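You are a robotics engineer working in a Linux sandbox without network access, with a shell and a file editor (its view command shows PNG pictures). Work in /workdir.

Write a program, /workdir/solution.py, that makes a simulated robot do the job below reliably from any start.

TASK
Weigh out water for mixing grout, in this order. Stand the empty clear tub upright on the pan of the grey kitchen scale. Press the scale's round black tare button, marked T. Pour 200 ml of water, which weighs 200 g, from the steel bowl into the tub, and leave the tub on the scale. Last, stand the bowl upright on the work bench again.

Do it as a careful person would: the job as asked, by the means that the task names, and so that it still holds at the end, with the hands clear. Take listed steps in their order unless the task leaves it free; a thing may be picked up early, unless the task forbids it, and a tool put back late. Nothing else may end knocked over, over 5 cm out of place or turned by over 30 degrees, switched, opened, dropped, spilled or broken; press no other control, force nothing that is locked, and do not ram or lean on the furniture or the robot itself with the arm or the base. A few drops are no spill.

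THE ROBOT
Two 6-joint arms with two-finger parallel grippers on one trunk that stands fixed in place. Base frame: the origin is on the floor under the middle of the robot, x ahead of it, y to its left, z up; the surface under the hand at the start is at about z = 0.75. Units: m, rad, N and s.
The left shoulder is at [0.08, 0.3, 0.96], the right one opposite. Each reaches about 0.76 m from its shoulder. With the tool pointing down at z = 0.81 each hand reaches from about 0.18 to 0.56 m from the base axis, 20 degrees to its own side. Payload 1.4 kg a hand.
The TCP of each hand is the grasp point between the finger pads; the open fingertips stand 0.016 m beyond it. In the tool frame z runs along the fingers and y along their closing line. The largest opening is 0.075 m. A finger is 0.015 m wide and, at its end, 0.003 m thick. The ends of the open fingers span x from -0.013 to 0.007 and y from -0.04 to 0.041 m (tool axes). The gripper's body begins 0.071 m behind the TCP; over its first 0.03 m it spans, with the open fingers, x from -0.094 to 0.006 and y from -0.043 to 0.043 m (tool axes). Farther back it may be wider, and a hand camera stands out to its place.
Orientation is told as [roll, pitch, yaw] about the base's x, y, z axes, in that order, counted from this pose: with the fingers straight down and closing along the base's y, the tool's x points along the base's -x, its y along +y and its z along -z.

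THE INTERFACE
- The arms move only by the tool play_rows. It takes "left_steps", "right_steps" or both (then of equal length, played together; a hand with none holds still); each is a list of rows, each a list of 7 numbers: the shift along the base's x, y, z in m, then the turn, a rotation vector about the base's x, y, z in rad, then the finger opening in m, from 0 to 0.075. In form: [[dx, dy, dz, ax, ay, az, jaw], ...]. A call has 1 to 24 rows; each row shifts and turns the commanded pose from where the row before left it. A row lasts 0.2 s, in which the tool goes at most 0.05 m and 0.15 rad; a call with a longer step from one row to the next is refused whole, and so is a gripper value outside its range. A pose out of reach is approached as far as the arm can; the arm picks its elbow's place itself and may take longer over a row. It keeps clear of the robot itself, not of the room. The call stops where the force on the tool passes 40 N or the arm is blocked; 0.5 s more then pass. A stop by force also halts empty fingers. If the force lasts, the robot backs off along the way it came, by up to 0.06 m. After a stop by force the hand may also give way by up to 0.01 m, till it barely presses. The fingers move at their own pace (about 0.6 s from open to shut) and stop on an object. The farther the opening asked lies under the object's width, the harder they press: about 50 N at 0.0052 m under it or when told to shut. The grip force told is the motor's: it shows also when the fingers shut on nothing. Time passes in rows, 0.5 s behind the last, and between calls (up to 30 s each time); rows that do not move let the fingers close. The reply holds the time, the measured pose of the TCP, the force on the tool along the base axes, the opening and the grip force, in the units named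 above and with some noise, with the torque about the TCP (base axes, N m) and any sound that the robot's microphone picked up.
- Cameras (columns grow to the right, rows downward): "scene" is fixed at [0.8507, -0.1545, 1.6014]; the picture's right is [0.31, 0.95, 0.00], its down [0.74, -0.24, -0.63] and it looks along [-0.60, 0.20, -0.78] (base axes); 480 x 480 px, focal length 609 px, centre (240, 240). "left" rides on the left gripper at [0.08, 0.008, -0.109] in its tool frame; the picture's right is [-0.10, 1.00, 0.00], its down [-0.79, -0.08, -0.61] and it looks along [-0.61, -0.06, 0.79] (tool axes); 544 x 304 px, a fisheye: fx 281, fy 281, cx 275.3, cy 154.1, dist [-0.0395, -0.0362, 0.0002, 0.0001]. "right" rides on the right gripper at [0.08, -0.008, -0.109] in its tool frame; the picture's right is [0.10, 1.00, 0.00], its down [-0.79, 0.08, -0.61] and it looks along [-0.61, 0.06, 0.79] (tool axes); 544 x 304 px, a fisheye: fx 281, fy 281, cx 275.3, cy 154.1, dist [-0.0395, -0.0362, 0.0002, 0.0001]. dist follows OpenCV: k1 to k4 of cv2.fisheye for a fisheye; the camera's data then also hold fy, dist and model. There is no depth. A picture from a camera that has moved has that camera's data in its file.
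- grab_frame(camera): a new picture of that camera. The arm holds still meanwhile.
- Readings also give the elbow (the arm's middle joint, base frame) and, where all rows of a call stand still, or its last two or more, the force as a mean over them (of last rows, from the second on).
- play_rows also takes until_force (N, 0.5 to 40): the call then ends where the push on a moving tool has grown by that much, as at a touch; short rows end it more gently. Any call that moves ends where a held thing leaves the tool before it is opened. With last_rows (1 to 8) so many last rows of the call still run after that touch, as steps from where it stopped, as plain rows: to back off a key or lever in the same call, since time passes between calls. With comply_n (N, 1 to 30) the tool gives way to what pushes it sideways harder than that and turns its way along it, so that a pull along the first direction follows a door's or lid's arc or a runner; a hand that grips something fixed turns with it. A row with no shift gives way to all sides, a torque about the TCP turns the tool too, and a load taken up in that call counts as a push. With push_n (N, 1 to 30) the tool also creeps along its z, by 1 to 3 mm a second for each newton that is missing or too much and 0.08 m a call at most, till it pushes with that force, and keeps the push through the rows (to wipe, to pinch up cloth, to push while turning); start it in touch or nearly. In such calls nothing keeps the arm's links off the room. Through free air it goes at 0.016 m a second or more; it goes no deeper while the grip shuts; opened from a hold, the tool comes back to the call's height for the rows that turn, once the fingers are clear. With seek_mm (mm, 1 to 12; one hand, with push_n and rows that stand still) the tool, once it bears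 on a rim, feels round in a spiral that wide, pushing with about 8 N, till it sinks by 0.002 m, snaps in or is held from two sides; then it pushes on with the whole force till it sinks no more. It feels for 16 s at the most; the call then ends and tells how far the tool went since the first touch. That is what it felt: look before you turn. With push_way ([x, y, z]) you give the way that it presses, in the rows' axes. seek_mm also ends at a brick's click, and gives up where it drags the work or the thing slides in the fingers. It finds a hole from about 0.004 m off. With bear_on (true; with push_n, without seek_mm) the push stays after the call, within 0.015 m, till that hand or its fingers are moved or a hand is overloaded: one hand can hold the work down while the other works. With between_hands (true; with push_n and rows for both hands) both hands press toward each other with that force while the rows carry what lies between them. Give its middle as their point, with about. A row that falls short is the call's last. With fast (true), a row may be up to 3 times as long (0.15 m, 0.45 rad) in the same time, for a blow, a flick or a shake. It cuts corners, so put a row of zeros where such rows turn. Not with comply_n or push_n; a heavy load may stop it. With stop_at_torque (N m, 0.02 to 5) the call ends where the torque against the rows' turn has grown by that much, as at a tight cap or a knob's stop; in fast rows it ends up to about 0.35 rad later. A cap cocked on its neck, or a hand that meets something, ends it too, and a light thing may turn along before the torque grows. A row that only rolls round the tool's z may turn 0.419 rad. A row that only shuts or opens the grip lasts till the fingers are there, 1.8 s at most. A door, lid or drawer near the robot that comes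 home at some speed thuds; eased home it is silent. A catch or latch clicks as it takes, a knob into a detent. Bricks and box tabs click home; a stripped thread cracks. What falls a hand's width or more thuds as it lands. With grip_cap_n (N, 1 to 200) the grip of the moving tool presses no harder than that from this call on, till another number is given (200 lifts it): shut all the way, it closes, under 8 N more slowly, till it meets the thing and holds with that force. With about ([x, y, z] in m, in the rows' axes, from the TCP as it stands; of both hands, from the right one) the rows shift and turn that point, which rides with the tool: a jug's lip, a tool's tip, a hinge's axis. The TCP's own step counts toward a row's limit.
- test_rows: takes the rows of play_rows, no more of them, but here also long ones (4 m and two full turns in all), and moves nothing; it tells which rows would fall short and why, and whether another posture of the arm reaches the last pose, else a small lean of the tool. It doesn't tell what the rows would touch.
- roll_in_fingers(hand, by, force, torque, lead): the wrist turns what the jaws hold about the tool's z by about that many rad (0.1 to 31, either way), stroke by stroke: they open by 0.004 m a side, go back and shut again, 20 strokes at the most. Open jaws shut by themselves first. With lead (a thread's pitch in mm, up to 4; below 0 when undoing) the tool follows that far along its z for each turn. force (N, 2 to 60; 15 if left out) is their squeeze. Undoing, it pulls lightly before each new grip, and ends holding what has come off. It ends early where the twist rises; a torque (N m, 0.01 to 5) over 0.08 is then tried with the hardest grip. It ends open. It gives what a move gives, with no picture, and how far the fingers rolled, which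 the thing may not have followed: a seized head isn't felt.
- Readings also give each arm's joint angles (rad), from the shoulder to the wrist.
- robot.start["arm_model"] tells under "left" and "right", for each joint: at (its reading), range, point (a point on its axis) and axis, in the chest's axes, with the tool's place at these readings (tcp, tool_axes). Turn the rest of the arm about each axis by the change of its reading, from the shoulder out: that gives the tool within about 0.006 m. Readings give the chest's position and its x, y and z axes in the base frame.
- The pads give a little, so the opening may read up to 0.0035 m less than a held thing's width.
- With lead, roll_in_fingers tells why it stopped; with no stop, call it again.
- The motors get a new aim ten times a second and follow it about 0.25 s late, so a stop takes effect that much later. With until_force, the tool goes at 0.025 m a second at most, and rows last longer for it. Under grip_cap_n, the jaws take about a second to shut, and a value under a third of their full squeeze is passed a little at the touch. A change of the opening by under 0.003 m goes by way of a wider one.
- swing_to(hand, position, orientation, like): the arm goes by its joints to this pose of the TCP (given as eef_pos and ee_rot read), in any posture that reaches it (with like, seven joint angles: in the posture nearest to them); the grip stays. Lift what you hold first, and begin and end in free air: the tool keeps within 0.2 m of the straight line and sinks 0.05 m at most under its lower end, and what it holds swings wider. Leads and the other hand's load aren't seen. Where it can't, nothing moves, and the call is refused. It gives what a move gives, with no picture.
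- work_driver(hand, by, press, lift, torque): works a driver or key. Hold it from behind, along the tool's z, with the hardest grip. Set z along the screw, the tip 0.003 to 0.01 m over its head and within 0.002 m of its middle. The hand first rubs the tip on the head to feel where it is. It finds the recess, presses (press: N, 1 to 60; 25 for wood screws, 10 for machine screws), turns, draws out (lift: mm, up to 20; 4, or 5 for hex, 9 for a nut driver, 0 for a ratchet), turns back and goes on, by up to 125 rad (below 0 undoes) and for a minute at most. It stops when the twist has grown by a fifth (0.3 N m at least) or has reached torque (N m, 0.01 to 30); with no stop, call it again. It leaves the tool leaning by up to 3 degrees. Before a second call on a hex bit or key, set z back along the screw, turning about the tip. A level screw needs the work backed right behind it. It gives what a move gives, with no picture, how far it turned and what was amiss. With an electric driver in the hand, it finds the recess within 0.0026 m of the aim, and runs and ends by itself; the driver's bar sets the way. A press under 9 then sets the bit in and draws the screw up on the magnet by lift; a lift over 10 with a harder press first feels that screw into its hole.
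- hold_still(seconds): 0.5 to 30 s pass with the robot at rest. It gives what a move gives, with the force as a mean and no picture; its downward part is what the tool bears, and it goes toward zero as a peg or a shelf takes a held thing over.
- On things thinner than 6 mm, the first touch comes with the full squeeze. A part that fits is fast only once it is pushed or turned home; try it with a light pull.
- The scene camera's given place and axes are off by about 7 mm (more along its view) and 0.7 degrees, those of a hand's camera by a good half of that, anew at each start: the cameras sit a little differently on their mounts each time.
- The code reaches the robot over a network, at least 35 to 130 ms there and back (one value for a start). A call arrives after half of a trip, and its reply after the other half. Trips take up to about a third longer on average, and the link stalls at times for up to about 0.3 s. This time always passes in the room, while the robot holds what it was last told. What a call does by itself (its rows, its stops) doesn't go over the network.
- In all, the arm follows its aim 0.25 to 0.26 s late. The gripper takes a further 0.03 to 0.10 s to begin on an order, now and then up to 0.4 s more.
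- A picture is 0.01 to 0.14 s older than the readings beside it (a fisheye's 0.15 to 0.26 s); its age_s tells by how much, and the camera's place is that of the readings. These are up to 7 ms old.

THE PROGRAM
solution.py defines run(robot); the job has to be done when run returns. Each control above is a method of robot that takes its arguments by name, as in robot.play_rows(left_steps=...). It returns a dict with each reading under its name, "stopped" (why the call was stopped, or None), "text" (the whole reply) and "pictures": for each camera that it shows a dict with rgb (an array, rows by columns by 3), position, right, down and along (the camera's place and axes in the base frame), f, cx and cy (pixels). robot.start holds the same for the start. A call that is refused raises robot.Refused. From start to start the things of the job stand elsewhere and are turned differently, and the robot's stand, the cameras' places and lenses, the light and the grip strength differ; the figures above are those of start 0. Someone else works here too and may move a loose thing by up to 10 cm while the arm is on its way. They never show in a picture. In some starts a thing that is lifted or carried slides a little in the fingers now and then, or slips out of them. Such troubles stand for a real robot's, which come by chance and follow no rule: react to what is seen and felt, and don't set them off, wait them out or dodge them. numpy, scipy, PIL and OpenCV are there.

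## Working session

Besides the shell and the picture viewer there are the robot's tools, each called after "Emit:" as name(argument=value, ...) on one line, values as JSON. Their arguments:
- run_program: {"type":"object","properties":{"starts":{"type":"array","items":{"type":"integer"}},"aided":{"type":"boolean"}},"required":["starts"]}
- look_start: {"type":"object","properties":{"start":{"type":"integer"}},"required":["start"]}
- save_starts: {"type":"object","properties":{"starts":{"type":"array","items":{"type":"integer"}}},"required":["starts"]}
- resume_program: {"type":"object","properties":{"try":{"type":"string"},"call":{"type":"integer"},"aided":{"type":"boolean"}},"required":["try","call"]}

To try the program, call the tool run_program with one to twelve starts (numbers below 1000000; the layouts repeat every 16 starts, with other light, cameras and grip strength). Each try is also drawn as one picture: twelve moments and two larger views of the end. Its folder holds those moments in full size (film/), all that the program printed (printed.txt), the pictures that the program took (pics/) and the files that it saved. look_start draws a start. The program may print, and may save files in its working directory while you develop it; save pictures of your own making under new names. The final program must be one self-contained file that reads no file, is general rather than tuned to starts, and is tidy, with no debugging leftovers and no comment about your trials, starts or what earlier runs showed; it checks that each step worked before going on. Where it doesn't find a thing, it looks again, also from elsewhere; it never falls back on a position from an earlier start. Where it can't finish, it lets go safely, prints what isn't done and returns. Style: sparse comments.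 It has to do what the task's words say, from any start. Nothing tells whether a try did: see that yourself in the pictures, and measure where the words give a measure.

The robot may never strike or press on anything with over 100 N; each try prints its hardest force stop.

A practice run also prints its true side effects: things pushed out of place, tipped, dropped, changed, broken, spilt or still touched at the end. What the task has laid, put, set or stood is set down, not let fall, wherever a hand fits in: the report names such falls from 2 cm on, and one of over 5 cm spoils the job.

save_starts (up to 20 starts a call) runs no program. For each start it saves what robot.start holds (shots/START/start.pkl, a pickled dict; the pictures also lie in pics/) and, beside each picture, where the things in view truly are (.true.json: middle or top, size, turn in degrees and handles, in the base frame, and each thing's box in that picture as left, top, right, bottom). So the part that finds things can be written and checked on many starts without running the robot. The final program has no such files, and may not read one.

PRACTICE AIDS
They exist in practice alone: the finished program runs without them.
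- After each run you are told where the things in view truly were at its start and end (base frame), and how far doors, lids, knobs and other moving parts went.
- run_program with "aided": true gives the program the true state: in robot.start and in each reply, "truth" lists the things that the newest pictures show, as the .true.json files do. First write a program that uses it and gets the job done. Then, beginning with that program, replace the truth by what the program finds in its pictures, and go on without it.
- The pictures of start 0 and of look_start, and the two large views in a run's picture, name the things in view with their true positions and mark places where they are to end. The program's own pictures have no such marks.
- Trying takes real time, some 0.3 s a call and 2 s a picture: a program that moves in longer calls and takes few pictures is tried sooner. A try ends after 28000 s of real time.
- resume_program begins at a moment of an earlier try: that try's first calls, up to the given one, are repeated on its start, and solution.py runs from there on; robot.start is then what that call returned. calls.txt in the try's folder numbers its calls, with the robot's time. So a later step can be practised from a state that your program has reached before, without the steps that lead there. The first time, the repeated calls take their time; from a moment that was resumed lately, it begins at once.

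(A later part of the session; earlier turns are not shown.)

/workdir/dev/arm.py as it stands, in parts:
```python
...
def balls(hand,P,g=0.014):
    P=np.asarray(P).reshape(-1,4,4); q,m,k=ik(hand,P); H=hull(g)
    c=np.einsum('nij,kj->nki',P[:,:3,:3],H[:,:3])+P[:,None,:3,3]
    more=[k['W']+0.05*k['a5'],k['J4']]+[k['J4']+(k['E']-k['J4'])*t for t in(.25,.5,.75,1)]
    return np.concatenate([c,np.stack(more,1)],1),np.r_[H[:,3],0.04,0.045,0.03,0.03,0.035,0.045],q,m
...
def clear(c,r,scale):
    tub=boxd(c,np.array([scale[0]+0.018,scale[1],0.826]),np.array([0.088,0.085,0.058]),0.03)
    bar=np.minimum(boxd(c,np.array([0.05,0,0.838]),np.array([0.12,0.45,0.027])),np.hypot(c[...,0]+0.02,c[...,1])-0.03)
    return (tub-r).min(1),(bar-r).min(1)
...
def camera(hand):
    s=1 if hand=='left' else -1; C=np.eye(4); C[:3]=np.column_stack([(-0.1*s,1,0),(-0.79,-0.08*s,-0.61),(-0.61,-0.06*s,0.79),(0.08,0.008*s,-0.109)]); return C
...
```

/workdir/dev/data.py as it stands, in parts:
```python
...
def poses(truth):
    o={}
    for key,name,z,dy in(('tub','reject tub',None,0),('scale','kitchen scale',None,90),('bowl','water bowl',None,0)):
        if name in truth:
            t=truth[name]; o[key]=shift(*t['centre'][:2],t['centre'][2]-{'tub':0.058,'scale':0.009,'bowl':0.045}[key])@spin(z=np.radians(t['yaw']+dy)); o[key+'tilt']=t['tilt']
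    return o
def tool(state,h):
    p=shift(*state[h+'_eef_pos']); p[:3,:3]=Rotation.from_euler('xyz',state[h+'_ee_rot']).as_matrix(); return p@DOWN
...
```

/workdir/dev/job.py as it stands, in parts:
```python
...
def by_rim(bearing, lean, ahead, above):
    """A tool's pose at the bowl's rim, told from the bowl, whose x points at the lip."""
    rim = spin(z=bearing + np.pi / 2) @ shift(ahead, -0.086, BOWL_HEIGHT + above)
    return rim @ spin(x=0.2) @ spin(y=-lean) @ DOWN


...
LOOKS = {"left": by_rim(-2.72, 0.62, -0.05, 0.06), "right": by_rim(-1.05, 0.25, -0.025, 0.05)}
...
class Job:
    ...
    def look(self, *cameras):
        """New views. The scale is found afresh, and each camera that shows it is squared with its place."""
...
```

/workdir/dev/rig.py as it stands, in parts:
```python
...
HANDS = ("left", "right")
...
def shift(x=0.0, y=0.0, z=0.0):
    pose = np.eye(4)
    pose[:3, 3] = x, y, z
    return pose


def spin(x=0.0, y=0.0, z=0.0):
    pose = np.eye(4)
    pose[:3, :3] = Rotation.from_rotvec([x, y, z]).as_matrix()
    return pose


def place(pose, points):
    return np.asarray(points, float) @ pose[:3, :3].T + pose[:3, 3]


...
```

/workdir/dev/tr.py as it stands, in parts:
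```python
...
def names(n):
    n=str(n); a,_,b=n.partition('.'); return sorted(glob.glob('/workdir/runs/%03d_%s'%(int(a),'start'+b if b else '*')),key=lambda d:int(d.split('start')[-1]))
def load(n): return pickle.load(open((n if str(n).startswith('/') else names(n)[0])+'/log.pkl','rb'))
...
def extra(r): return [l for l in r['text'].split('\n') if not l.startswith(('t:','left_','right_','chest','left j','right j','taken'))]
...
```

View /workdir/pics/v.png

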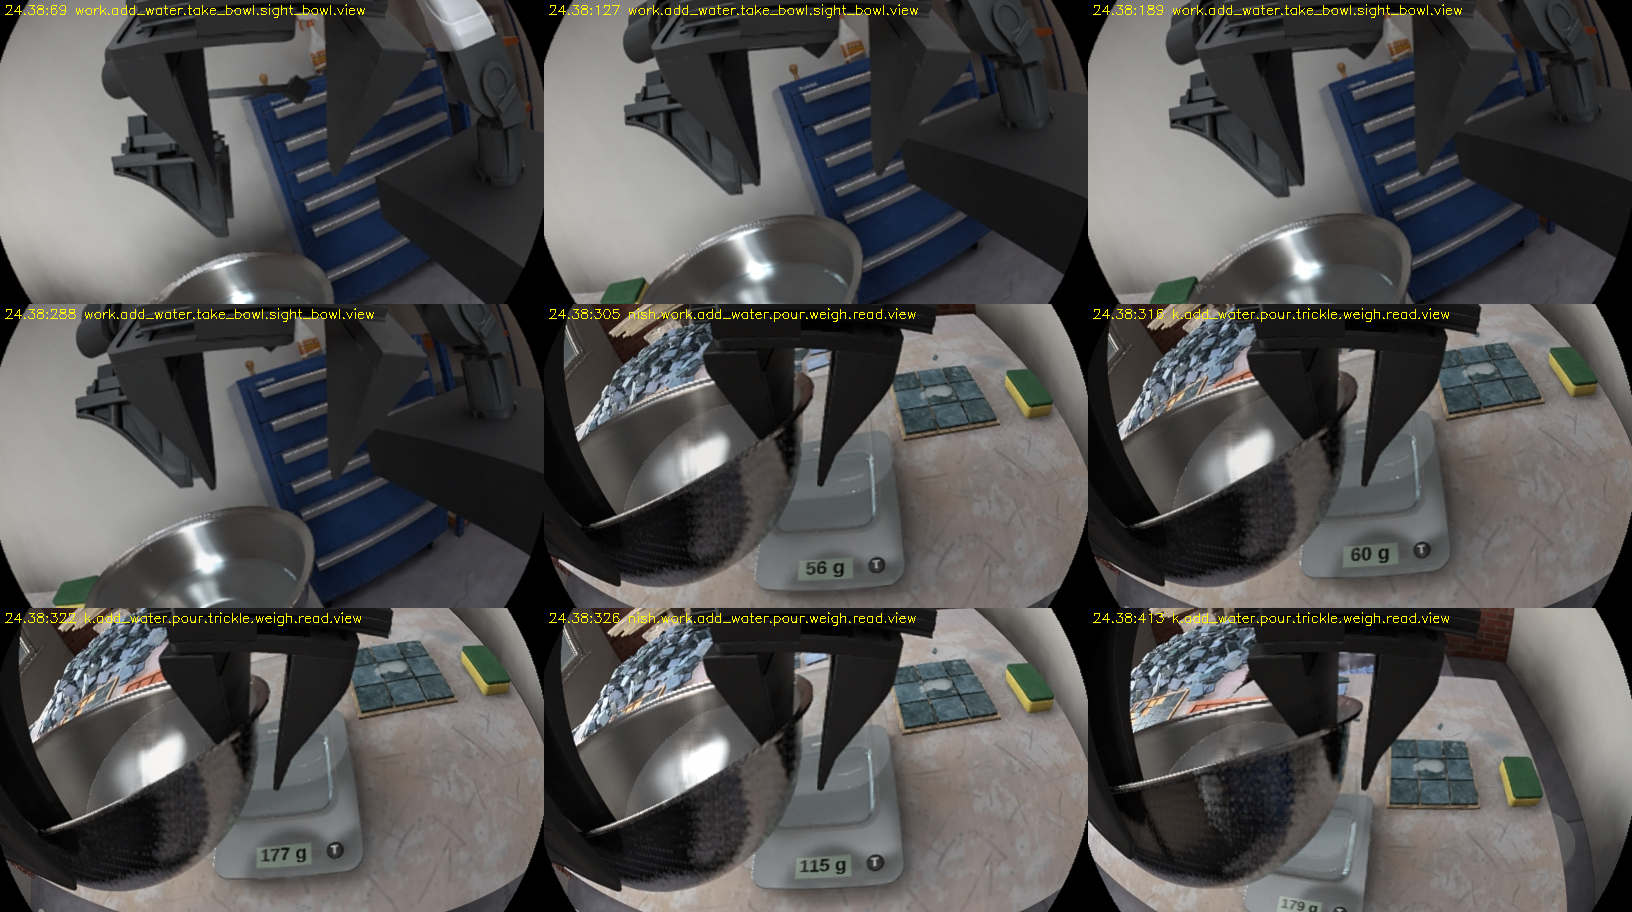

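```bash
cd /workdir/dev; python rep.py 24.47 | cut -c1-300 | head -30; python - <<'E'
from data import *
L=tr.load('24.47')
for i,x in enumerate(L[:75]):
    if x['call']=='play_rows':
        r=x['r']; T=x['truth']
        print(i,r['t'],x['tag'][-22:],'L',r['left_eef_pos'],r['left_finger_gap'],r['left_contact_force'],'R',r['right_eef_pos'],'tub',T['reject tub']['centre'],T['reject tub']['tilt'],'scale',T['kitchen scale']['centre'],tr.extra(r))
E
```

```text
== 024_start47
9 3.3 finish.survey | scale s 126 l 104 r 131 | tub ['scene3', 'left4', 'right5'] [[108, 108], [87, 67], [119, 119]] 107(-1 -1 1 0°) 86(-2 -9 -6 1°) 119(-3 3 -1 2°) at [0.352 0.193] 0
16 19.7 finish.carry_tub.reach_tub | scale s 128 r 129 | tub ['scene12', 'right13'] [[104, 55], [119, 75]] 104(-1 -1 1 0°) 118(-2 3 0 1°) at [0.352 0.193] 0
26 30.2 finish.carry_tub.regard | scale s 128 r 130 | held ['scene22', 'right23'] 75 err (-10 -29 34 -1°) lean 2 true 23 vs expected [-14  -4 -12  -1   3  -6] gap 0.0155
32 36.6 finish.carry_tub.regard | scale s 120 r 127 | held ['scene28', 'right29'] 62 err (-7 -11 -1 -2°) lean 28 true 36 vs expected [  4  43 -23  17  -2  -2] gap 0.0155
45 51.8 finish.watch | scale s 103 l 98 r 66 | tub ['scene39', 'left40', 'right41'] [[95, 62], [73, 61], [75, 68]] 95(-1 0 1 1°) 73(2 -5 -7 -1°) 75(3 -4 -2 -1°) at [ 0.442 -0.086] 0
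46 51.8 upset ["the tub doesn't stand on the pan"]
54 59.4 finish.watch | scale s 103 l 109 r 55 | tub ['scene48', 'left49', 'right50'] [[96, 63], [68, 51], [95, 77]] 95(-1 0 0 1°) 67(0 -2 -3 0°) 94(-1 2 -3 0°) at [ 0.442 -0.086] 0
61 67.8 finish.carry_tub.reach_tub | scale s 102 r 55 | tub ['scene57', 'right58'] [[87, 59], [96, 78]] 87(-1 0 0 1°) 95(1 1 -3 1°) at [ 0.442 -0.086] 0
71 78.5 finish.carry_tub.regard | scale s 101 r 61 | held ['scene67'] 75 err (-1 2 4 2°) lean 1 true 2 vs expected [-2  0 -2 -1 -1 -3] gap 0.0147
77 82.1 finish.carry_tub.regard | scale s 54 r 59 | held ['scene73'] 74 err (-3 0 1 -1°) lean 0 true 1 vs expected [-6 -1 -4  1  2 -2] gap 0.0147
90 94.8 finish.watch | scale s 101 l 114 r 59 | tub ['scene84', 'left85', 'right86'] [[93, 55], [61, 48], [48, 40]] 92(-2 -2 -1 -1°) 61(0 -2 -2 0°) 48(-3 -13 -5 -85°) at [ 0.451 -0.16 ] 0
102 112.2 finish.tare.watch | scale r 50 s 101 l 112 r 58 | grams [(0.88, 518), (0.94, 518), (0.26, -3)]
103 112.2 upset ["the scale isn't tared"]
111 116.0 finish.watch | scale s 102 l 112 r 58 | tub ['scene105', 'left106', 'right107'] [[92, 54], [62, 47], [50, 50]] 91(-1 -1 1 0°) 62(0 -2 -2 0°) 50(0 1 -2 1°) at [ 0.451 -0.16 ] 0
123 137.8 finish.tare.watch | scale r 45 s 101 l 111 r 59 | grams [(0.88, 518), (0.94, 518), (0.27, -3)]
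124 137.8 upset ["the scale isn't tared"]
132 141.5 finish.watch | scale s 101 l 111 r 59 | tub ['scene126', 'left127', 'right128'] [[93, 56], [63, 49], [49, 49]] 93(-3 -2 -1 -1°) 62(0 -2 -2 0°) 49(1 -13 -6 -87°) at [ 0.451 -0.16 ] 0
144 162.1 finish.tare.watch | scale r 49 s 101 l 111 r 59 | grams [(0.88, 518), (0.94, 518), (0.23, -3)]
145 162.1 upset ["the scale isn't tared"]
153 165.7 finish.watch | scale s 100 l 112 r 59 | tub ['scene147', 'left148', 'right149'] [[92, 53], [62, 49], [49, 48]] 92(-1 -1 1 -1°) 61(0 -2 -3 -1°) 49(-1 1 -1 2°) at [ 0.451 -0.16 ] 0
165 186.0 finish.tare.watch | scale r 48 s 102 l 112 r 61 | grams [(0.88, 518), (0.93, 518), (0.3, -1)]
166 186.0 upset ["the scale isn't tared"]
174 188.4 finish.watch | scale s 101 l 112 r 60 | tub ['scene168', 'left169', 'right170'] [[92, 55], [63, 40], [49, 48]] 92(-2 -2 -1 -1°) 62(0 -2 -2 -1°) 48(0 -11 -4 -87°) at [ 0.451 -0.16 ] 0
186 206.5 finish.tare.watch | scale r 45 s 100 l 113 r 60 | grams [(0.88, 518), (0.93, 518), (0.27, -3)]
187 206.5 upset ["the scale isn't tared"]
195 209.1 finish.watch | scale s 101 l 112 r 58 | tub ['scene189', 'left190', 'right191'] [[93, 54], [61, 49], [50, 48]] 92(-3 -2 -1 -1°) 61(0 -2 -3 -1°) 49(-2 -12 -5 -86°) at [ 0.451 -0.16 ] 0
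207 227.9 finish.tare.watch | scale r 49 s 100 l 113 r 59 | grams [(0.88, 518), (0.94, 518), (0.26, -3)]
208 227.9 upset ["the scale isn't tared"]
216 230.4 finish.watch | scale s 100 l 113 r 60 | tub ['scene210', 'left211', 'right212'] [[94, 54], [61, 48], [50, 50]] 93(-3 -2 -1 -1°) 61(-1 -2 -2 0°) 50(-1 -17 -8 -87°) at [ 0.451 -0.16 ] 0
1 1.4 .stand_tub.survey.rise L [0.3933, 0.3044, 0.9446] 0.0749 [-3.9, 0.2, -3.5] R [0.3969, -0.3027, 0.9436] tub [0.352, 0.193, 0.808] 0 scale [0.42, -0.02, 0.759] []
2 3.3 .work.stand_tub.survey L [0.3025, 0.4304, 0.9787] 0.0 [5.3, 1.2, 1.5] R [0.3212, -0.252, 1.0296] tub [0.352, 0.193, 0.808] 0 scale [0.42, -0.02, 0.759] []
11 19.7 ub.carry_tub.reach_tub L [0.343, 0.2684, 0.9145] 0.0749 [0.3, 0.7, 2.7] R [0.2921, -0.2303, 1.0312] tub [0.352, 0.193, 0.808] 0 scale [0.42, -0.02, 0.759] []
18 26.0 ub.carry_tub.reach_tub L [0.3452, 0.269, 0.8341] 0.0749 [0.6, 0.0, 1.7] R [0.2919, -0.2303, 1.0309] tub [0.352, 0.193, 0.808] 0 scale [0.42, -0.02, 0.759] []
19 27.1 rk.stand_tub.carry_tub L [0.345, 0.2694, 0.8321] 0.0143 [0.1, 0.8, 1.2] R [0.2919, -0.2303, 1.0309] tub [0.348, 0.194, 0.808] 0 scale [0.42, -0.02, 0.759] []
20 29.1 rk.stand_tub.carry_tub L [0.3315, 0.2738, 0.8823] 0.0143 [-0.4, -0.3, -5.6] R [0.2918, -0.2303, 1.0308] tub [0.333, 0.199, 0.855] 3 scale [0.42, -0.02, 0.759] []
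21 30.2 rk.stand_tub.carry_tub L [0.3469, 0.2697, 0.9013] 0.0155 [1.4, -0.1, -0.8] R [0.2918, -0.2303, 1.0308] tub [0.353, 0.22, 0.832] 23 scale [0.42, -0.02, 0.759] []
27 36.6 rk.stand_tub.carry_tub L [0.4316, 0.1102, 0.9183] 0.0155 [-3.9, 9.5, 3.9] R [0.2915, -0.2303, 1.0304] tub [0.436, 0.079, 0.838] 36 scale [0.425, -0.04, 0.759] []
33 41.2 rk.stand_tub.carry_tub L [0.44, 0.0854, 0.8987] 0.0155 [7.7, 3.0, 0.0] R [0.2914, -0.2303, 1.0303] tub [0.446, 0.034, 0.831] 20 scale [0.428, -0.103, 0.759] []
34 42.7 rk.stand_tub.carry_tub L [0.4459, 0.0486, 0.8957] 0.0155 [-3.1, 9.2, -0.3] R [0.2913, -0.2303, 1.0303] tub [0.454, -0.01, 0.837] 12 scale [0.428, -0.153, 0.759] []
35 46.5 rk.stand_tub.carry_tub L [0.439, -0.0046, 0.8668] 0.0155 [-0.5, 0.1, 3.4] R [0.2912, -0.2303, 1.0302] tub [0.44, -0.083, 0.83] 5 scale [0.429, -0.158, 0.759] []
36 47.6 rk.stand_tub.carry_tub L [0.4438, -0.0085, 0.871] 0.0599 [-2.2, 1.2, 1.7] R [0.2912, -0.2303, 1.0301] tub [0.442, -0.086, 0.826] 0 scale [0.429, -0.158, 0.759] []
37 49.2 k.stand_tub.watch.rise L [0.4451, -0.0087, 0.9414] 0.0599 [-2.0, -0.5, -4.7] R [0.2912, -0.2303, 1.0301] tub [0.442, -0.086, 0.826] 0 scale [0.429, -0.158, 0.759] []
38 51.8 h.work.stand_tub.watch L [0.327, 0.165, 0.9648] 0.0 [0.9, -1.5, -0.3] R [0.2973, -0.2544, 1.0298] tub [0.442, -0.086, 0.826] 0 scale [0.429, -0.158, 0.759] []
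47 59.4 h.work.stand_tub.watch L [0.3433, 0.0569, 0.9728] 0.0 [-4.1, 3.4, -1.3] R [0.291, -0.3643, 1.0281] tub [0.442, -0.086, 0.826] 0 scale [0.429, -0.158, 0.759] []
56 67.8 ub.carry_tub.reach_tub L [0.4426, -0.0091, 0.9348] 0.0746 [0.9, 0.2, 2.2] R [0.2909, -0.3644, 1.0285] tub [0.442, -0.086, 0.826] 0 scale [0.429, -0.158, 0.759] []
63 74.4 ub.carry_tub.reach_tub L [0.4422, -0.0096, 0.8554] 0.0746 [-0.2, 0.7, 1.4] R [0.2913, -0.3647, 1.0287] tub [0.442, -0.086, 0.826] 0 scale [0.429, -0.158, 0.759] []
64 75.5 rk.stand_tub.carry_tub L [0.4421, -0.0091, 0.8528] 0.0147 [1.1, 0.2, 2.2] R [0.2913, -0.3647, 1.0287] tub [0.439, -0.087, 0.826] 0 scale [0.429, -0.158, 0.759] []
65 77.1 rk.stand_tub.carry_tub L [0.431, 0.0032, 0.8715] 0.0147 [-0.9, 1.4, -5.1] R [0.2913, -0.3647, 1.0288] tub [0.426, -0.072, 0.838] 5 scale [0.429, -0.158, 0.759] []
66 78.5 rk.stand_tub.carry_tub L [0.4418, -0.0074, 0.8925] 0.0147 [1.0, 0.2, -5.5] R [0.2914, -0.3647, 1.0288] tub [0.439, -0.084, 0.862] 2 scale [0.429, -0.158, 0.759] []
72 82.1 rk.stand_tub.carry_tub L [0.4546, -0.0851, 0.9077] 0.0147 [-1.9, 2.6, -3.5] R [0.2914, -0.3648, 1.0289] tub [0.451, -0.162, 0.877] 1 scale [0.429, -0.158, 0.759] []
```

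View /workdir/runs/024_start47/film.png

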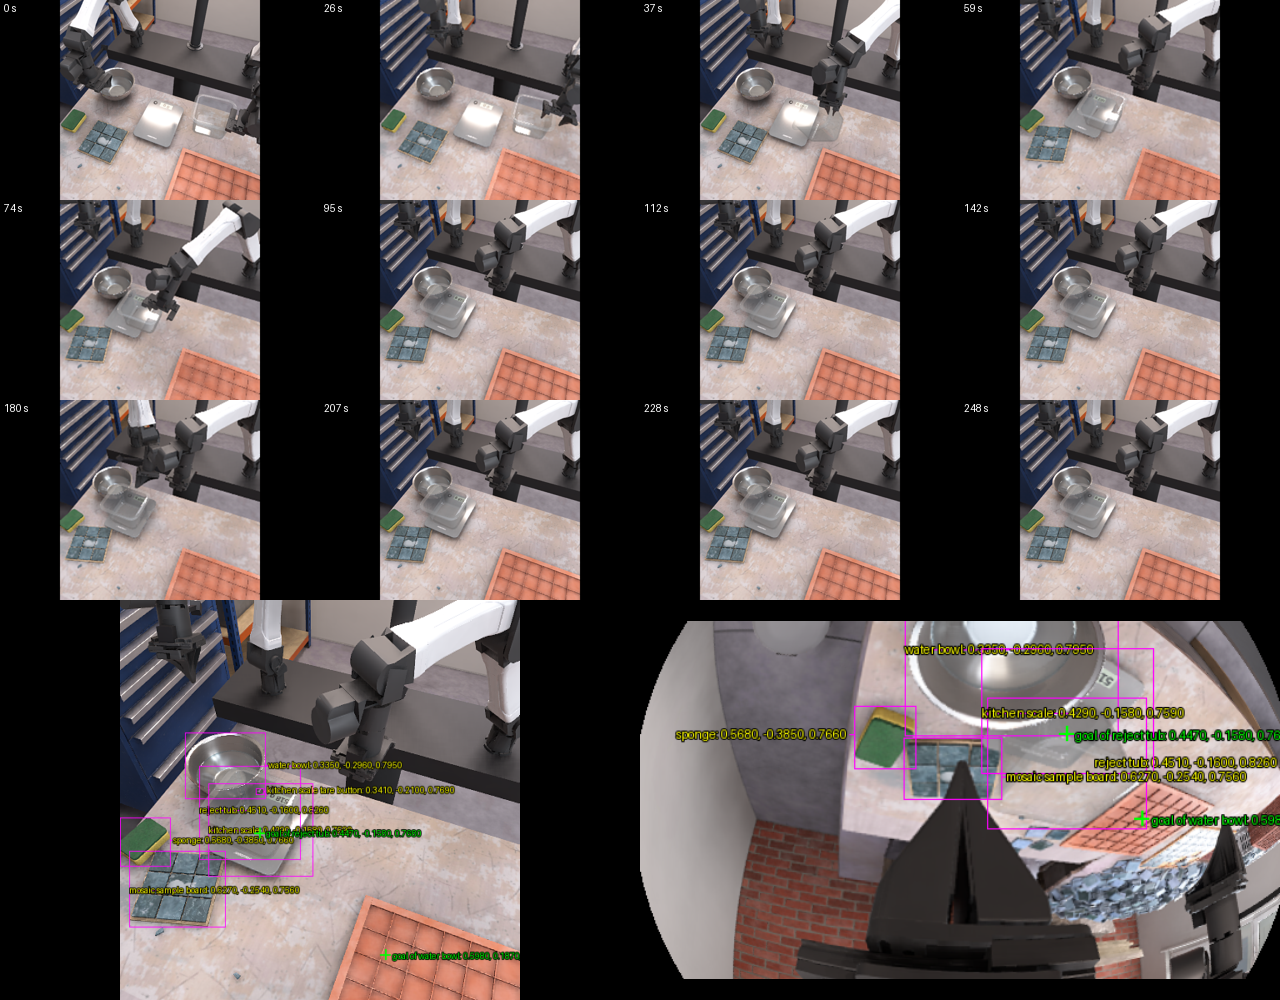

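```bash
cd /workdir/dev; cat data.py tr.py t31.py arm.py | head -150; python - <<'E'
from data import *
L=tr.load('24.38'); print(L[300]['truth']['water bowl']); print(L[300]['r']['text'])
E
```

```text
import sys,json,glob,os,pickle; sys.path.insert(0,'/workdir/dev')
import numpy as np
from rig import *
import tr
def poses(truth):
    o={}
    for key,name,z,dy in(('tub','reject tub',None,0),('scale','kitchen scale',None,90),('bowl','water bowl',None,0)):
        if name in truth:
            t=truth[name]; o[key]=shift(*t['centre'][:2],t['centre'][2]-{'tub':0.058,'scale':0.009,'bowl':0.045}[key])@spin(z=np.radians(t['yaw']+dy)); o[key+'tilt']=t['tilt']
    return o
def tool(state,h):
    p=shift(*state[h+'_eef_pos']); p[:3,:3]=Rotation.from_euler('xyz',state[h+'_ee_rot']).as_matrix(); return p@DOWN
def saved(cams=('scene',)):
    for d in sorted(glob.glob('/workdir/shots/*'),key=lambda s:int(s.split('/')[-1])):
        s=pickle.load(open(d+'/start.pkl','rb')); truth={}
        for f in glob.glob(d+'/pics/*.true.json'):
            truth.update({t['name']:t for t in json.load(open(f))['things']})
        for c in cams:
            yield dict(name='s'+d.split('/')[-1],cam=c,tag='start',pic=s['pictures'][c],truth=truth,true=poses(truth),state=s,tool=None if c=='scene' else tool(s,c))
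def logged(runs,tags=None,cams=None):
    for d in [d for n in runs for d in tr.names(n)]:
        n=d[14:].lstrip('0').replace('_start','.')
        for s in tr.shots(tr.load(d)):
            if (tags is None or any(t==s['tag'] or t in s['tag'].split('.') for t in tags)) and (cams is None or s['cam'] in cams):
                s.update(name=f"{n}:{s['i']}",true=poses(s['truth']),tool=None if s['cam']=='scene' else tool(s['state'],s['cam'])); yield s
if __name__=='__main__':
    for s in saved():
        t=s['truth']; print(s['name'],*[(t[n]['centre'],t[n]['yaw']) for n in('reject tub','water bowl','kitchen scale')],t['work bench']['top'][2],np.round(s['pic']['position'],2))
    print({(n,tuple(s['truth'][n]['size'])) for s in saved() for n in('reject tub','water bowl','kitchen scale')})
import sys,pickle,glob,numpy as np
sys.path.insert(0,'/workdir/dev')
def names(n):
    n=str(n); a,_,b=n.partition('.'); return sorted(glob.glob('/workdir/runs/%03d_%s'%(int(a),'start'+b if b else '*')),key=lambda d:int(d.split('start')[-1]))
def load(n): return pickle.load(open((n if str(n).startswith('/') else names(n)[0])+'/log.pkl','rb'))
def shots(L):
    st=None
    for i,e in enumerate(L):
        if 'left_eef_pos' in e['r']: st=e['r']
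        if e['call']=='grab_frame':
            c=e['kw']['camera']; yield dict(i=i,cam=c,tag=e['tag'],pic=e['r']['pictures'][c],truth=e['truth'],state=st)
def extra(r): return [l for l in r['text'].split('\n') if not l.startswith(('t:','left_','right_','chest','left j','right j','taken'))]
if __name__=='__main__':
    L=load(sys.argv[1]); last=None
    for i,e in enumerate(L):
        if e['call'] in('play_rows','hold_still') and extra(e['r']): print('  !',i,e['tag'],e['r']['t'],extra(e['r']))
    for s in shots(L):
        if s['tag']==last or s['tag']=='pour': continue
        last=s['tag']; h='right' if s['tag'].startswith(('bowl','t','p','end')) and s['tag']!='placed' else 'left'
        o=s['truth']['water bowl' if h=='right' else 'reject tub']; r=s['state']
        print(s['i'],s['tag'],r['t'],r[h+'_eef_pos'],r[h+'_ee_rot'],'Fz',r[h+'_contact_force'][2],r[h+'_finger_gap'],r[h+'_gripper_force'],o['centre'],o['yaw'],o['tilt'])
from arm import *
import job, see
SC=[(0.42,-0.02),(0.42,-0.07),(0.47,-0.02),(0.47,-0.07),(0.52,-0.02),(0.52,-0.07)]
J=job.Job.__new__(job.Job)
T=(0,0.3,0.5,0.6,0.7,0.76,0.82)
HR=up=shift(z=0.007)@job.HOLDS['right']; HL=shift(z=0.007)@job.HOLDS['left']
for s in SC:
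    J.tub=shift(s[0]+0.016,s[1],0.768)
    B=np.array([J.pouring(t) for t in T])
    cl,r,ql,ml=balls('left',B@HL); cr,r,qr,mr=balls('right',B@HR)
    vis=np.array([sees('right',b@HR,b,s) for b in B[2:]])
    print(s,'jl',np.round(ml,2),' jr',np.round(mr,2),'px',np.round(vis[:,0]),'los',np.round(vis[:,1]*1000),'tub %.3f'%min(clear(cl,r,s)[0].min(),clear(cr,r,s)[0].min()))
    home=shift(max(0.378,s[0]-0.105)+0.015,s[1]-0.25,0.75)@spin(z=-0.55)
    W=np.array(divide(home,[shift(z=0.04)@home,shift(-0.04,0.02,0.17)@home,shift(z=0.01)@J.pouring(0)],0.03,0.1))
    cl,r,ql,ml=balls('left',W@HL); cr,r,qr,mr=balls('right',W@HR); print('    way: jl %.2f jr %.2f'%(ml.min(),mr.min()),np.round([min(x) for x in clear(cl,r,s)+clear(cr,r,s)],3))
"""closed-form IK and rough clearances (development only)"""
import sys; sys.path.insert(0,'/workdir/dev')
import numpy as np, itertools
from rig import *
L1,L2,L3=np.hypot(0.1189,0.2357),np.hypot(0.2422,0.0704),0.0738
A1=np.arctan2(0.2357,0.1189)+0.467; A2=np.arctan2(-0.0704,0.2422)+0.467+1.627
RG=np.array([[-2.58,3.02],[-1.536,2.059],[0.035+0.2,3.054],[-1.536,1.536],[0.035,3.107],[-2.059,2.059]])
def ik(hand,P):
    P=np.asarray(P).reshape(-1,4,4); X,Y,Z,T=P[:,:3,0],P[:,:3,1],P[:,:3,2],P[:,:3,3]
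    W=T-0.1668*Z-0.043*X; B=np.array([0.06,0.3 if hand=='left' else -0.3,0.96]); d=W-B
    yaw=np.arctan2(d[:,1],d[:,0]); e=np.c_[np.cos(yaw),np.sin(yaw),0*yaw]; n=np.c_[-e[:,1],e[:,0],0*yaw]
    zn=(Z*n).sum(1); u=Z-zn[:,None]*n; u/=np.linalg.norm(u,axis=1)[:,None]
    J4=W-L3*u; S=B+0.02*e; r=((J4-S)*e).sum(1); h=J4[:,2]-0.96; D=np.hypot(r,h)
    c=(D*D-L1*L1-L2*L2)/(2*L1*L2); bend=np.where(c<1,np.arccos(np.clip(c,-1,1)),-(D-L1-L2)*10)
    b=np.maximum(bend,0); a1=np.arctan2(h,r)+np.arctan2(L2*np.sin(b),L1+L2*np.cos(b)); a2=a1-bend
    q2=A1-a1; q3=A2-a2-q2; au=np.arctan2(u[:,2],(u*e).sum(1)); au=np.where(au>np.pi/2,au-2*np.pi,au); q4=(0.467+1.627+1.0418)-(au+np.pi/2)-q2-q3
    q5=np.pi/2+np.arcsin(zn); a5=np.cross(u,n); q6=np.arctan2((np.cross(a5,-X)*-Z).sum(1),(a5*-X).sum(1))
    q=np.c_[-yaw,q2,q3,q4,q5,q6]; E=S+L1*(np.cos(a1)[:,None]*e+np.sin(a1)[:,None]*[0,0,1])
    return q,np.minimum(q-RG[:,0],RG[:,1]-q).min(1),dict(W=W,J4=J4,E=E,a5=a5)
def hull(g):
    pts=[]
    for s in(1,-1):
        for t in(0,.25,.5,.75,1):
            for x in np.linspace(-0.013-0.081*t,0.007,2+int(t*3)): pts.append((x,s*(g/2+0.003+0.028*t),0.016-0.064*t,0.0))
        for x in(-0.094,-0.044,0.006): pts+=[(x,s*max(0.043,g/2+0.031),-0.07,0.0),(x,s*0.043,-0.1,0.0)]
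    pts+=[(-0.094,0,-0.085,0),(-0.043,0,-0.115,0.032),(-0.043,0,-0.167,0.04),(0.08,0,-0.109,0.02),(0.045,0,-0.118,0.01),(0.01,0,-0.125,0.012)]
    return np.array(pts)
def balls(hand,P,g=0.014):
    P=np.asarray(P).reshape(-1,4,4); q,m,k=ik(hand,P); H=hull(g)
    c=np.einsum('nij,kj->nki',P[:,:3,:3],H[:,:3])+P[:,None,:3,3]
    more=[k['W']+0.05*k['a5'],k['J4']]+[k['J4']+(k['E']-k['J4'])*t for t in(.25,.5,.75,1)]
    return np.concatenate([c,np.stack(more,1)],1),np.r_[H[:,3],0.04,0.045,0.03,0.03,0.035,0.045],q,m
def boxd(c,mid,half,rad=0.0):
    d=np.abs(c-mid)-half; xy=np.linalg.norm(np.maximum(d[...,:2]+rad,0),axis=-1)-rad+np.minimum((d[...,:2]+rad).max(-1),0)
    return np.hypot(np.maximum(xy,0),np.maximum(d[...,2],0))+np.minimum(np.maximum(xy,d[...,2]),0)
def clear(c,r,scale):
    tub=boxd(c,np.array([scale[0]+0.018,scale[1],0.826]),np.array([0.088,0.085,0.058]),0.03)
    bar=np.minimum(boxd(c,np.array([0.05,0,0.838]),np.array([0.12,0.45,0.027])),np.hypot(c[...,0]+0.02,c[...,1])-0.03)
    return (tub-r).min(1),(bar-r).min(1)
def hold(az,chi,lean,roll=0.3,depth=0.025):
    """chi +1: bowl on the hand's left; -1: on its right. Pose told from the bowl's base."""
    return spin(z=az+chi*np.pi/2)@shift(0,-chi*0.087,0.09-depth)@spin(x=chi*roll)@spin(y=-lean)@DOWN
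def pouring(scale,psi,tilt,off=(-0.015,0),low=0.05):
    return shift(scale[0]+0.018,scale[1],0.884)@spin(z=psi)@shift(*off,max(low,0.12-0.1*tilt))@spin(y=tilt)@shift(-0.094,0,-0.09)
def camera(hand):
    s=1 if hand=='left' else -1; C=np.eye(4); C[:3]=np.column_stack([(-0.1*s,1,0),(-0.79,-0.08*s,-0.61),(-0.61,-0.06*s,0.79),(0.08,0.008*s,-0.109)]); return C
def sees(hand,P,bowl,scale):
    """margin in px inside the picture, clearance of the sight lines from the bowl, distance"""
    C=P@camera(hand); pts=np.array([(scale[0]-0.086+a,scale[1]+b,0.768) for a in(-0.012,0.012) for b in(-0.03,0.03)])
    l=place(np.linalg.inv(C),pts); rr=np.hypot(l[:,0],l[:,1]); th=np.arctan2(rr,l[:,2]); th=th*(1-0.0395*th**2-0.0362*th**4); u=281*th*l[:,0]/rr; v=281*th*l[:,1]/rr
    px=min((230-np.abs(u)).min(),(v+154).min(),(-35-v+np.maximum(np.abs(u)-30,0)*0.8).min())
    line=C[:3,3]+(pts-C[:3,3])[:,None]*np.linspace(0,1,40)[:,None]; lb=place(np.linalg.inv(bowl),line.reshape(-1,3))
    d=np.where(lb[:,2]<0.09,np.linalg.norm(lb-[0,0,0.09],axis=1)-0.093,np.hypot(np.maximum(np.hypot(lb[:,0],lb[:,1])-0.094,0),lb[:,2]-0.09)).min()
    return px,d,np.linalg.norm(l.mean(0))
if __name__=='__main__':
    import tr,data
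    for x in tr.load('13.24')[::40]:
        if 'right_eef_pos' in x['r']:
            for h in HANDS: print(np.round(ik(h,data.tool(x['r'],h))[0][0],2),np.delete(x['r'][h+'_joint angles'],2))
{'name': 'water bowl', 'centre': [0.379, -0.025, 0.973], 'size': [0.19, 0.187, 0.09], 'yaw': -130.0, 'tilt': 10, 'foot_top_z': [0.906, 1.04]}
t: 356.4
left_eef_pos: [0.3003, -0.041, 0.9785]
left_ee_rot: [0.304, -0.857, -1.63]
left_contact_force: [2.7, -4.2, -2.1]
left_moment: [-0.2, 0.16, 0.73]
left_finger_gap: 0.0135
left_gripper_force: 51.4
left_joint angles: [0.901, -0.023, 0.0, 2.075, 0.22, 1.311, -0.468]
left_elbow: [0.0674, 0.2906, 1.222]
right_eef_pos: [0.3782, -0.1101, 0.9901]
right_ee_rot: [0.171, -0.536, 0.061]
right_contact_force: [-2.2, -3.3, -6.1]
right_moment: [0.0, 0.08, -0.49]
right_finger_gap: 0.0148
right_gripper_force: 52.3
right_joint angles: [0.525, 0.023, 0.0, 1.82, 0.744, 1.644, 0.396]
right_elbow: [0.0808, -0.2855, 1.2218]
left joints allow a turn about the tool's z of: [1.571, -2.618]
right joints allow a turn about the tool's z of: [1.745, -2.443]
chest position: [0.0002, -0.0001, 0.96]
chest axes: [[1.0, 0.0, -0.0001], [0.0, 1.0, 0.0], [0.0001, 0.0, 1.0]]
```

```bash
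cd /workdir/dev; cat > st1.py <<'E'
from data import *
from see import *
import sys
def stats(d):
    L=tr.load(d); rows=[]; out=[]; grip=None; look={}
    for i,x in enumerate(L):
        if x['call']=='note' and x['tag']=='find' and x['what'][0][0][5:9] in('left','righ') and len(x['what'][0])==1:
            T=poses(x['truth']); s,p,_=x['what'][2][0]; look[x['what'][0][0][5]]='%d(%d %d %d)'%(s,*((p-T['bowl'])[:3,3]*1000))
        if x['call']!='play_rows' or 'water bowl' not in x['truth']: continue
        r=x['r']; b=x['truth']['water bowl']; c=np.array(b['centre']); P={h:tool(r,h) for h in HANDS}
        ch=P['left'][:3,3]-P['right'][:3,3]
        if x['tag'].endswith('add_water.take_bowl'):
            if r['left_finger_gap']>0.03 and r['right_finger_gap']>0.03: c0=c
            elif r['left_finger_gap']>0.03: c1=c
            elif r['left_finger_gap']<0.03:
                grip=dict(ch=ch,P=P); out.append('\n  R %s L %s push R %s L %s gaps %.1f %.1f'%(look.get('r'),look.get('l'),np.round((c1-c0)[:2]*1000).astype(int),np.round((c-c1)[:2]*1000).astype(int),r['left_finger_gap']*1000,r['right_finger_gap']*1000)); n=0
        elif grip and x['tag'].endswith('add_water.carry'):
            n+=1
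            if n%2==0: out.append('| dz %d tilt %d gap %.0f'%(1000*(ch[2]-grip['ch'][2]),b['tilt'],r['left_finger_gap']*1000))
        elif grip and x['tag'].endswith('pour.carry'): last=(b['tilt'],c-x['truth']['reject tub']['centre'])
        elif grip and x['tag'].endswith('trickle.tip') and last: out.append('| at31: %d %s'%(last[0],np.round(last[1]*1000).astype(int))); last=None
    W=[x['what'][3] for x in L if x['call']=='note' and x['tag']=='weigh']
    print(d[14:],*out,'max %.2f'%max(W or [0]))
for n in sys.argv[1:]:
    for d in tr.names(n): stats(d)
E
python st1.py 21 22 23 24
```

```text
021_start24 
  R 85(0 11 0) L 65(-4 1 -6) push R [1 8] L [ 8 -5] gaps 16.8 14.7 | dz -1 tilt 3 gap 17 | dz -3 tilt 2 gap 16 | dz -6 tilt 3 gap 16 | at31: 27 [-112   53  124] max 0.77
022_start36 
  R 89(2 0 -8) L 79(-10 -22 10) push R [ 0 -1] L [ 5 -9] gaps 17.5 15.2 | dz 1 tilt 3 gap 17 | dz -1 tilt 3 gap 16 | dz -7 tilt 3 gap 16 | at31: 30 [-117   22  124] max 0.72
023_start37 
  R 91(3 6 -4) L 55(0 6 2) push R [1 3] L [ 3 -3] gaps 17.0 15.5 | dz 0 tilt 3 gap 17 | dz -1 tilt 3 gap 17 | dz -5 tilt 4 gap 16 | at31: 29 [-124   44  126] max 0.79
023_start42 
  R 86(-2 0 -2) L 50(18 6 -1) push R [-3  0] L [ 1 -1] gaps 17.6 15.1 | dz 0 tilt 2 gap 17 | dz -2 tilt 2 gap 17 | dz -9 tilt 3 gap 17 | at31: 30 [-123   36  126] max 0.71
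023_start44 
  R 84(15 2 -5) L 59(0 9 3) push R [7 5] L [-1  1] gaps 16.6 16.1 | dz -2 tilt 5 gap 16 | dz -6 tilt 5 gap 16 | dz -16 tilt 6 gap 16 | at31: 26 [-110   49  130] max 0.78
024_start38 
  R 87(-1 11 1) L 23(12 -34 -11) push R [0 7] L [ 4 -4] gaps 16.1 15.2 | dz 2 tilt 5 gap 10 
  R 85(-1 11 0) L 40(4 9 -11) push R [1 7] L [ 10 -10] gaps 12.3 14.8 | dz 3 tilt 5 gap 10 | dz 0 tilt 5 gap 10 | dz -4 tilt 4 gap 10 | at31: 32 [-121   44  117] 
  R 90(-1 11 0) L 40(2 0 -20) push R [2 8] L [ 19 -21] gaps 7.0 17.3 
  R 85(-1 12 1) L 38(3 8 -12) push R [ 3 10] L [ 11 -12] gaps 15.9 15.5 | dz -5 tilt 6 gap 14 | dz -10 tilt 9 gap 14 | dz -5 tilt 4 gap 7 
  R 85(-1 11 1) L 44(5 5 -16) push R [ 5 10] L [ 12 -15] gaps 15.6 16.1 | dz -9 tilt 7 gap 14 | dz -13 tilt 10 gap 14 | dz -19 tilt 11 gap 14 | at31: 19 [-104   45  120] max 1.09
024_start39 
  R 69(0 6 0) L 65(-5 -24 17) push R [2 5] L [ 13 -16] gaps 18.0 15.8 | dz 1 tilt 2 gap 17 | dz 0 tilt 1 gap 17 | dz -8 tilt 1 gap 17 | at31: 31 [-105   31  127] max 0.71
024_start40 
  R 78(-4 9 1) L 55(-7 13 -7) push R [1 7] L [1 0] gaps 17.2 14.6 | dz -1 tilt 3 gap 17 | dz -4 tilt 3 gap 17 | dz -7 tilt 4 gap 16 | at31: 26 [-118   60  132] max 0.77
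024_start41 
  R 89(5 -1 0) L 73(-6 -21 0) push R [7 3] L [1 0] gaps 16.5 14.8 | dz 2 tilt 4 gap 16 | dz 1 tilt 3 gap 16 | dz -6 tilt 4 gap 16 | at31: 30 [-113   53  131] max 0.71
024_start43 
  R 83(-7 7 3) L 58(3 0 -1) push R [0 4] L [ 4 -6] gaps 16.9 14.5 | dz 0 tilt 2 gap 16 | dz -2 tilt 2 gap 17 | dz -11 tilt 4 gap 16 | at31: 29 [-119   50  123] max 0.74
024_start45 
  R 83(-6 8 -2) L 54(4 5 -1) push R [-1  2] L [ 1 -2] gaps 17.8 15.5 | dz 1 tilt 2 gap 18 | dz 0 tilt 1 gap 18 | dz -4 tilt 1 gap 17 | at31: 30 [-125   49  134] max 0.71
024_start46 
  R 78(10 2 -11) L 71(2 0 0) push R [6 2] L [1 0] gaps 17.2 16.5 | dz 1 tilt 4 gap 16 | dz -1 tilt 3 gap 16 | dz -8 tilt 3 gap 16 | at31: 31 [-115   46  125] max 0.70
024_start47 max 0.00
024_start48 
  R 83(12 0 2) L 70(-11 -6 9) push R [12  7] L [0 0] gaps 17.6 15.0 | dz 0 tilt 5 gap 17 | dz -3 tilt 4 gap 17 | dz -11 tilt 4 gap 17 | at31: 28 [-101   47  128] max 0.74
024_start49 
  R 80(6 6 -8) L 70(-5 -7 2) push R [5 6] L [0 0] gaps 17.5 15.9 | dz 2 tilt 6 gap 16 | dz 0 tilt 6 gap 16 | dz -7 tilt 6 gap 16 | at31: 29 [-117   54  125] max 0.73
024_start50 
  R 77(-7 5 0) L 51(-5 5 7) push R [-3  2] L [0 0] gaps 17.2 13.8 | dz 1 tilt 3 gap 16 | dz 0 tilt 2 gap 16 | dz -9 tilt 3 gap 16 | at31: 28 [-128   54  132] max 0.74
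024_start51 
  R 57(-21 -6 -2) L 60(-1 -5 -6) push R [-10  -3] L [  8 -11] gaps 18.4 15.3 | dz 1 tilt 2 gap 18 | dz 0 tilt 3 gap 18 | dz -6 tilt 4 gap 18 | at31: 28 [-122   38  128] max 0.75
```

```bash
cd /workdir/dev; cat > t40.py <<'E'
from arm import *
import job, see
def vis(hand,P,B):
    C=P@camera(hand); a=np.linspace(0,2*np.pi,60,endpoint=False); pts=place(B,np.c_[0.094*np.cos(a),0.094*np.sin(a),0.09+0*a])
    l=place(np.linalg.inv(C),pts); rr=np.hypot(l[:,0],l[:,1]); th=np.arctan2(rr,l[:,2]); th=th*(1-0.0395*th**2-0.0362*th**4); u=281*th*l[:,0]/rr; v=281*th*l[:,1]/rr
    return ((np.abs(u)<250)&(v>-150)&(v<150)).mean()
SC=[(0.42,-0.02),(0.42,-0.07),(0.47,-0.07),(0.52,-0.02),(0.52,-0.07)]
def homes(dy):
    for s in SC:
        for ex,ey in((0,0),(0.02,-0.015),(0,0.02),(0,-0.025),(0.025,0)):
            yield s,shift(max(0.378,s[0]-0.105)+ex,s[1]-dy+ey,0.75)@spin(z=-0.55)
for dy in(0.235,0.225):
  for lean,ahead,above in((0.92,0.012,-0.037),(0.92,0.012,0.035),(0.62,-0.05,0.11),(0.62,-0.05,0.06),(0.62,-0.08,0.06),(0.62,-0.09,0.04),(0.62,-0.1,0.03),(0.5,-0.08,0.05),(0.5,-0.1,0.04),(0.4,-0.1,0.04),(0.5,-0.1,0.09),(0.62,-0.1,0.08),(0.55,-0.12,0.05)):
    H=job.by_rim(-2.72,lean,ahead,above); m=[];t=[];b=[]
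    for s,B in homes(dy):
        c,r,q,mm=balls('left',B@H,0.06); m.append(mm[0]); k=clear(c,r,s); t.append(k[0][0]); b.append(k[1][0])
    print(dy,lean,ahead,above,'vis %.2f'%vis('left',B@H,B),'margin',np.round(np.reshape(m,(5,5)).min(1),2),'tub',np.round(np.reshape(t,(5,5)).min(1),3),'bar %.3f'%min(b))
print('right',vis('right',B@job.LOOKS['right'],B))
E
python t40.py; python t31.py
```

```text
0.235 0.92 0.012 -0.037 vis 0.67 margin [1.06 0.67 0.67 0.93 0.43] tub [0.016 0.016 0.058 0.07  0.07 ] bar 0.046
0.235 0.92 0.012 0.035 vis 0.67 margin [1.01 0.56 0.56 0.85 0.23] tub [0.016 0.016 0.058 0.07  0.07 ] bar 0.066
0.235 0.62 -0.05 0.11 vis 0.60 margin [ 0.69 -0.1  -0.1   0.45 -0.26] tub [0.089 0.089 0.107 0.114 0.114] bar 0.117
0.235 0.62 -0.05 0.06 vis 0.80 margin [ 0.89  0.33  0.33  0.7  -0.09] tub [0.04  0.04  0.069 0.079 0.079] bar 0.088
0.235 0.62 -0.08 0.06 vis 1.00 margin [1.01 0.7  0.7  0.91 0.45] tub [0.039 0.039 0.066 0.076 0.076] bar 0.091
0.235 0.62 -0.09 0.04 vis 1.00 margin [1.09 0.84 0.84 1.02 0.65] tub [0.019 0.019 0.053 0.064 0.064] bar 0.081
0.235 0.62 -0.1 0.03 vis 1.00 margin [1.14 0.94 0.94 1.07 0.76] tub [0.01  0.01  0.045 0.052 0.052] bar 0.078
0.235 0.5 -0.08 0.05 vis 1.00 margin [ 0.85  0.4   0.4   0.73 -0.06] tub [0.045 0.045 0.072 0.08  0.08 ] bar 0.086
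0.235 0.5 -0.1 0.04 vis 1.00 margin [0.93 0.68 0.68 0.85 0.42] tub [0.026 0.026 0.053 0.061 0.061] bar 0.083
0.235 0.4 -0.1 0.04 vis 1.00 margin [ 0.77  0.37  0.37  0.69 -0.07] tub [0.028 0.028 0.056 0.064 0.064] bar 0.084
0.235 0.5 -0.1 0.09 vis 1.00 margin [ 0.75  0.43  0.43  0.66 -0.05] tub [0.052 0.052 0.078 0.086 0.086] bar 0.111
0.235 0.62 -0.1 0.08 vis 1.00 margin [0.97 0.79 0.79 0.89 0.57] tub [0.048 0.048 0.073 0.081 0.081] bar 0.105
0.235 0.55 -0.12 0.05 vis 1.00 margin [1.01 0.89 0.89 0.93 0.71] tub [0.017 0.017 0.044 0.053 0.053] bar 0.090
0.225 0.92 0.012 -0.037 vis 0.67 margin [1.1  0.77 0.77 1.   0.57] tub [0.01  0.01  0.054 0.066 0.066] bar 0.046
0.225 0.92 0.012 0.035 vis 0.67 margin [1.08 0.68 0.68 0.92 0.43] tub [0.01  0.01  0.054 0.066 0.066] bar 0.066
0.225 0.62 -0.05 0.11 vis 0.60 margin [ 0.77 -0.02 -0.02  0.57 -0.18] tub [0.089 0.089 0.107 0.114 0.114] bar 0.117
0.225 0.62 -0.05 0.06 vis 0.80 margin [ 0.96  0.5   0.5   0.79 -0.01] tub [0.04  0.04  0.069 0.079 0.079] bar 0.088
0.225 0.62 -0.08 0.06 vis 1.00 margin [1.03 0.79 0.79 0.95 0.58] tub [0.039 0.039 0.066 0.076 0.076] bar 0.091
0.225 0.62 -0.09 0.04 vis 1.00 margin [1.11 0.92 0.92 1.04 0.74] tub [0.019 0.019 0.05  0.058 0.058] bar 0.081
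0.225 0.62 -0.1 0.03 vis 1.00 margin [1.16 1.01 1.01 1.09 0.84] tub [0.01  0.01  0.039 0.048 0.048] bar 0.078
0.225 0.5 -0.08 0.05 vis 1.00 margin [0.87 0.54 0.54 0.79 0.16] tub [0.04  0.04  0.067 0.074 0.074] bar 0.086
0.225 0.5 -0.1 0.04 vis 1.00 margin [0.95 0.77 0.77 0.88 0.55] tub [0.021 0.021 0.048 0.056 0.056] bar 0.083
0.225 0.4 -0.1 0.04 vis 1.00 margin [0.8  0.52 0.52 0.72 0.09] tub [0.022 0.022 0.049 0.058 0.058] bar 0.084
0.225 0.5 -0.1 0.09 vis 1.00 margin [0.77 0.56 0.56 0.69 0.19] tub [0.047 0.047 0.071 0.08  0.08 ] bar 0.111
0.225 0.62 -0.1 0.08 vis 1.00 margin [0.99 0.86 0.86 0.91 0.67] tub [0.041 0.041 0.067 0.075 0.075] bar 0.105
0.225 0.55 -0.12 0.05 vis 1.00 margin [1.02 0.92 0.92 0.95 0.8 ] tub [0.012 0.012 0.039 0.049 0.049] bar 0.090
right 0.8833333333333333
(0.42, -0.02) jl [0.69 0.92 0.67 0.54 0.4  0.28 0.16]  jr [0.9  0.78 0.71 0.67 0.62 0.56 0.5 ] px [16. 30. 45. 46. 39.] los [24. 22. 20. 20. 20.] tub 0.035
    way: jl 0.73 jr 0.68 [0.034 0.089 0.085 0.075]
(0.42, -0.07) jl [0.81 0.99 0.74 0.6  0.45 0.33 0.2 ]  jr [0.91 0.77 0.68 0.62 0.56 0.5  0.44] px [16. 30. 45. 46. 39.] los [24. 22. 20. 20. 20.] tub 0.035
    way: jl 0.62 jr 0.74 [0.034 0.089 0.085 0.075]
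(0.47, -0.02) jl [0.82 0.94 0.67 0.52 0.36 0.24 0.1 ]  jr [0.91 0.72 0.59 0.52 0.44 0.37 0.29] px [17. 32. 46. 45. 38.] los [22. 19. 18. 18. 18.] tub 0.035
    way: jl 0.85 jr 0.68 [0.074 0.089 0.085 0.075]
(0.47, -0.07) jl [0.94 0.99 0.71 0.56 0.39 0.25 0.09]  jr [0.92 0.71 0.57 0.49 0.4  0.33 0.25] px [17. 32. 46. 45. 38.] los [22. 19. 18. 18. 18.] tub 0.035
    way: jl 0.62 jr 0.74 [0.074 0.089 0.085 0.075]
(0.52, -0.02) jl [ 0.96  0.95  0.65  0.49  0.31  0.16 -0.05]  jr [ 0.88  0.61  0.41  0.3   0.17  0.05 -0.09] px [15. 31. 47. 43. 36.] los [19. 17. 15. 15. 15.] tub 0.035
    way: jl 0.90 jr 0.82 [0.085 0.124 0.085 0.111]
(0.52, -0.07) jl [ 1.1   0.97  0.67  0.5   0.3   0.09 -0.24]  jr [ 0.89  0.6   0.4   0.29  0.16  0.05 -0.07] px [15. 31. 47. 43. 36.] los [19. 17. 15. 15. 15.] tub 0.035
    way: jl 0.39 jr 0.78 [0.085 0.124 0.085 0.111]
```

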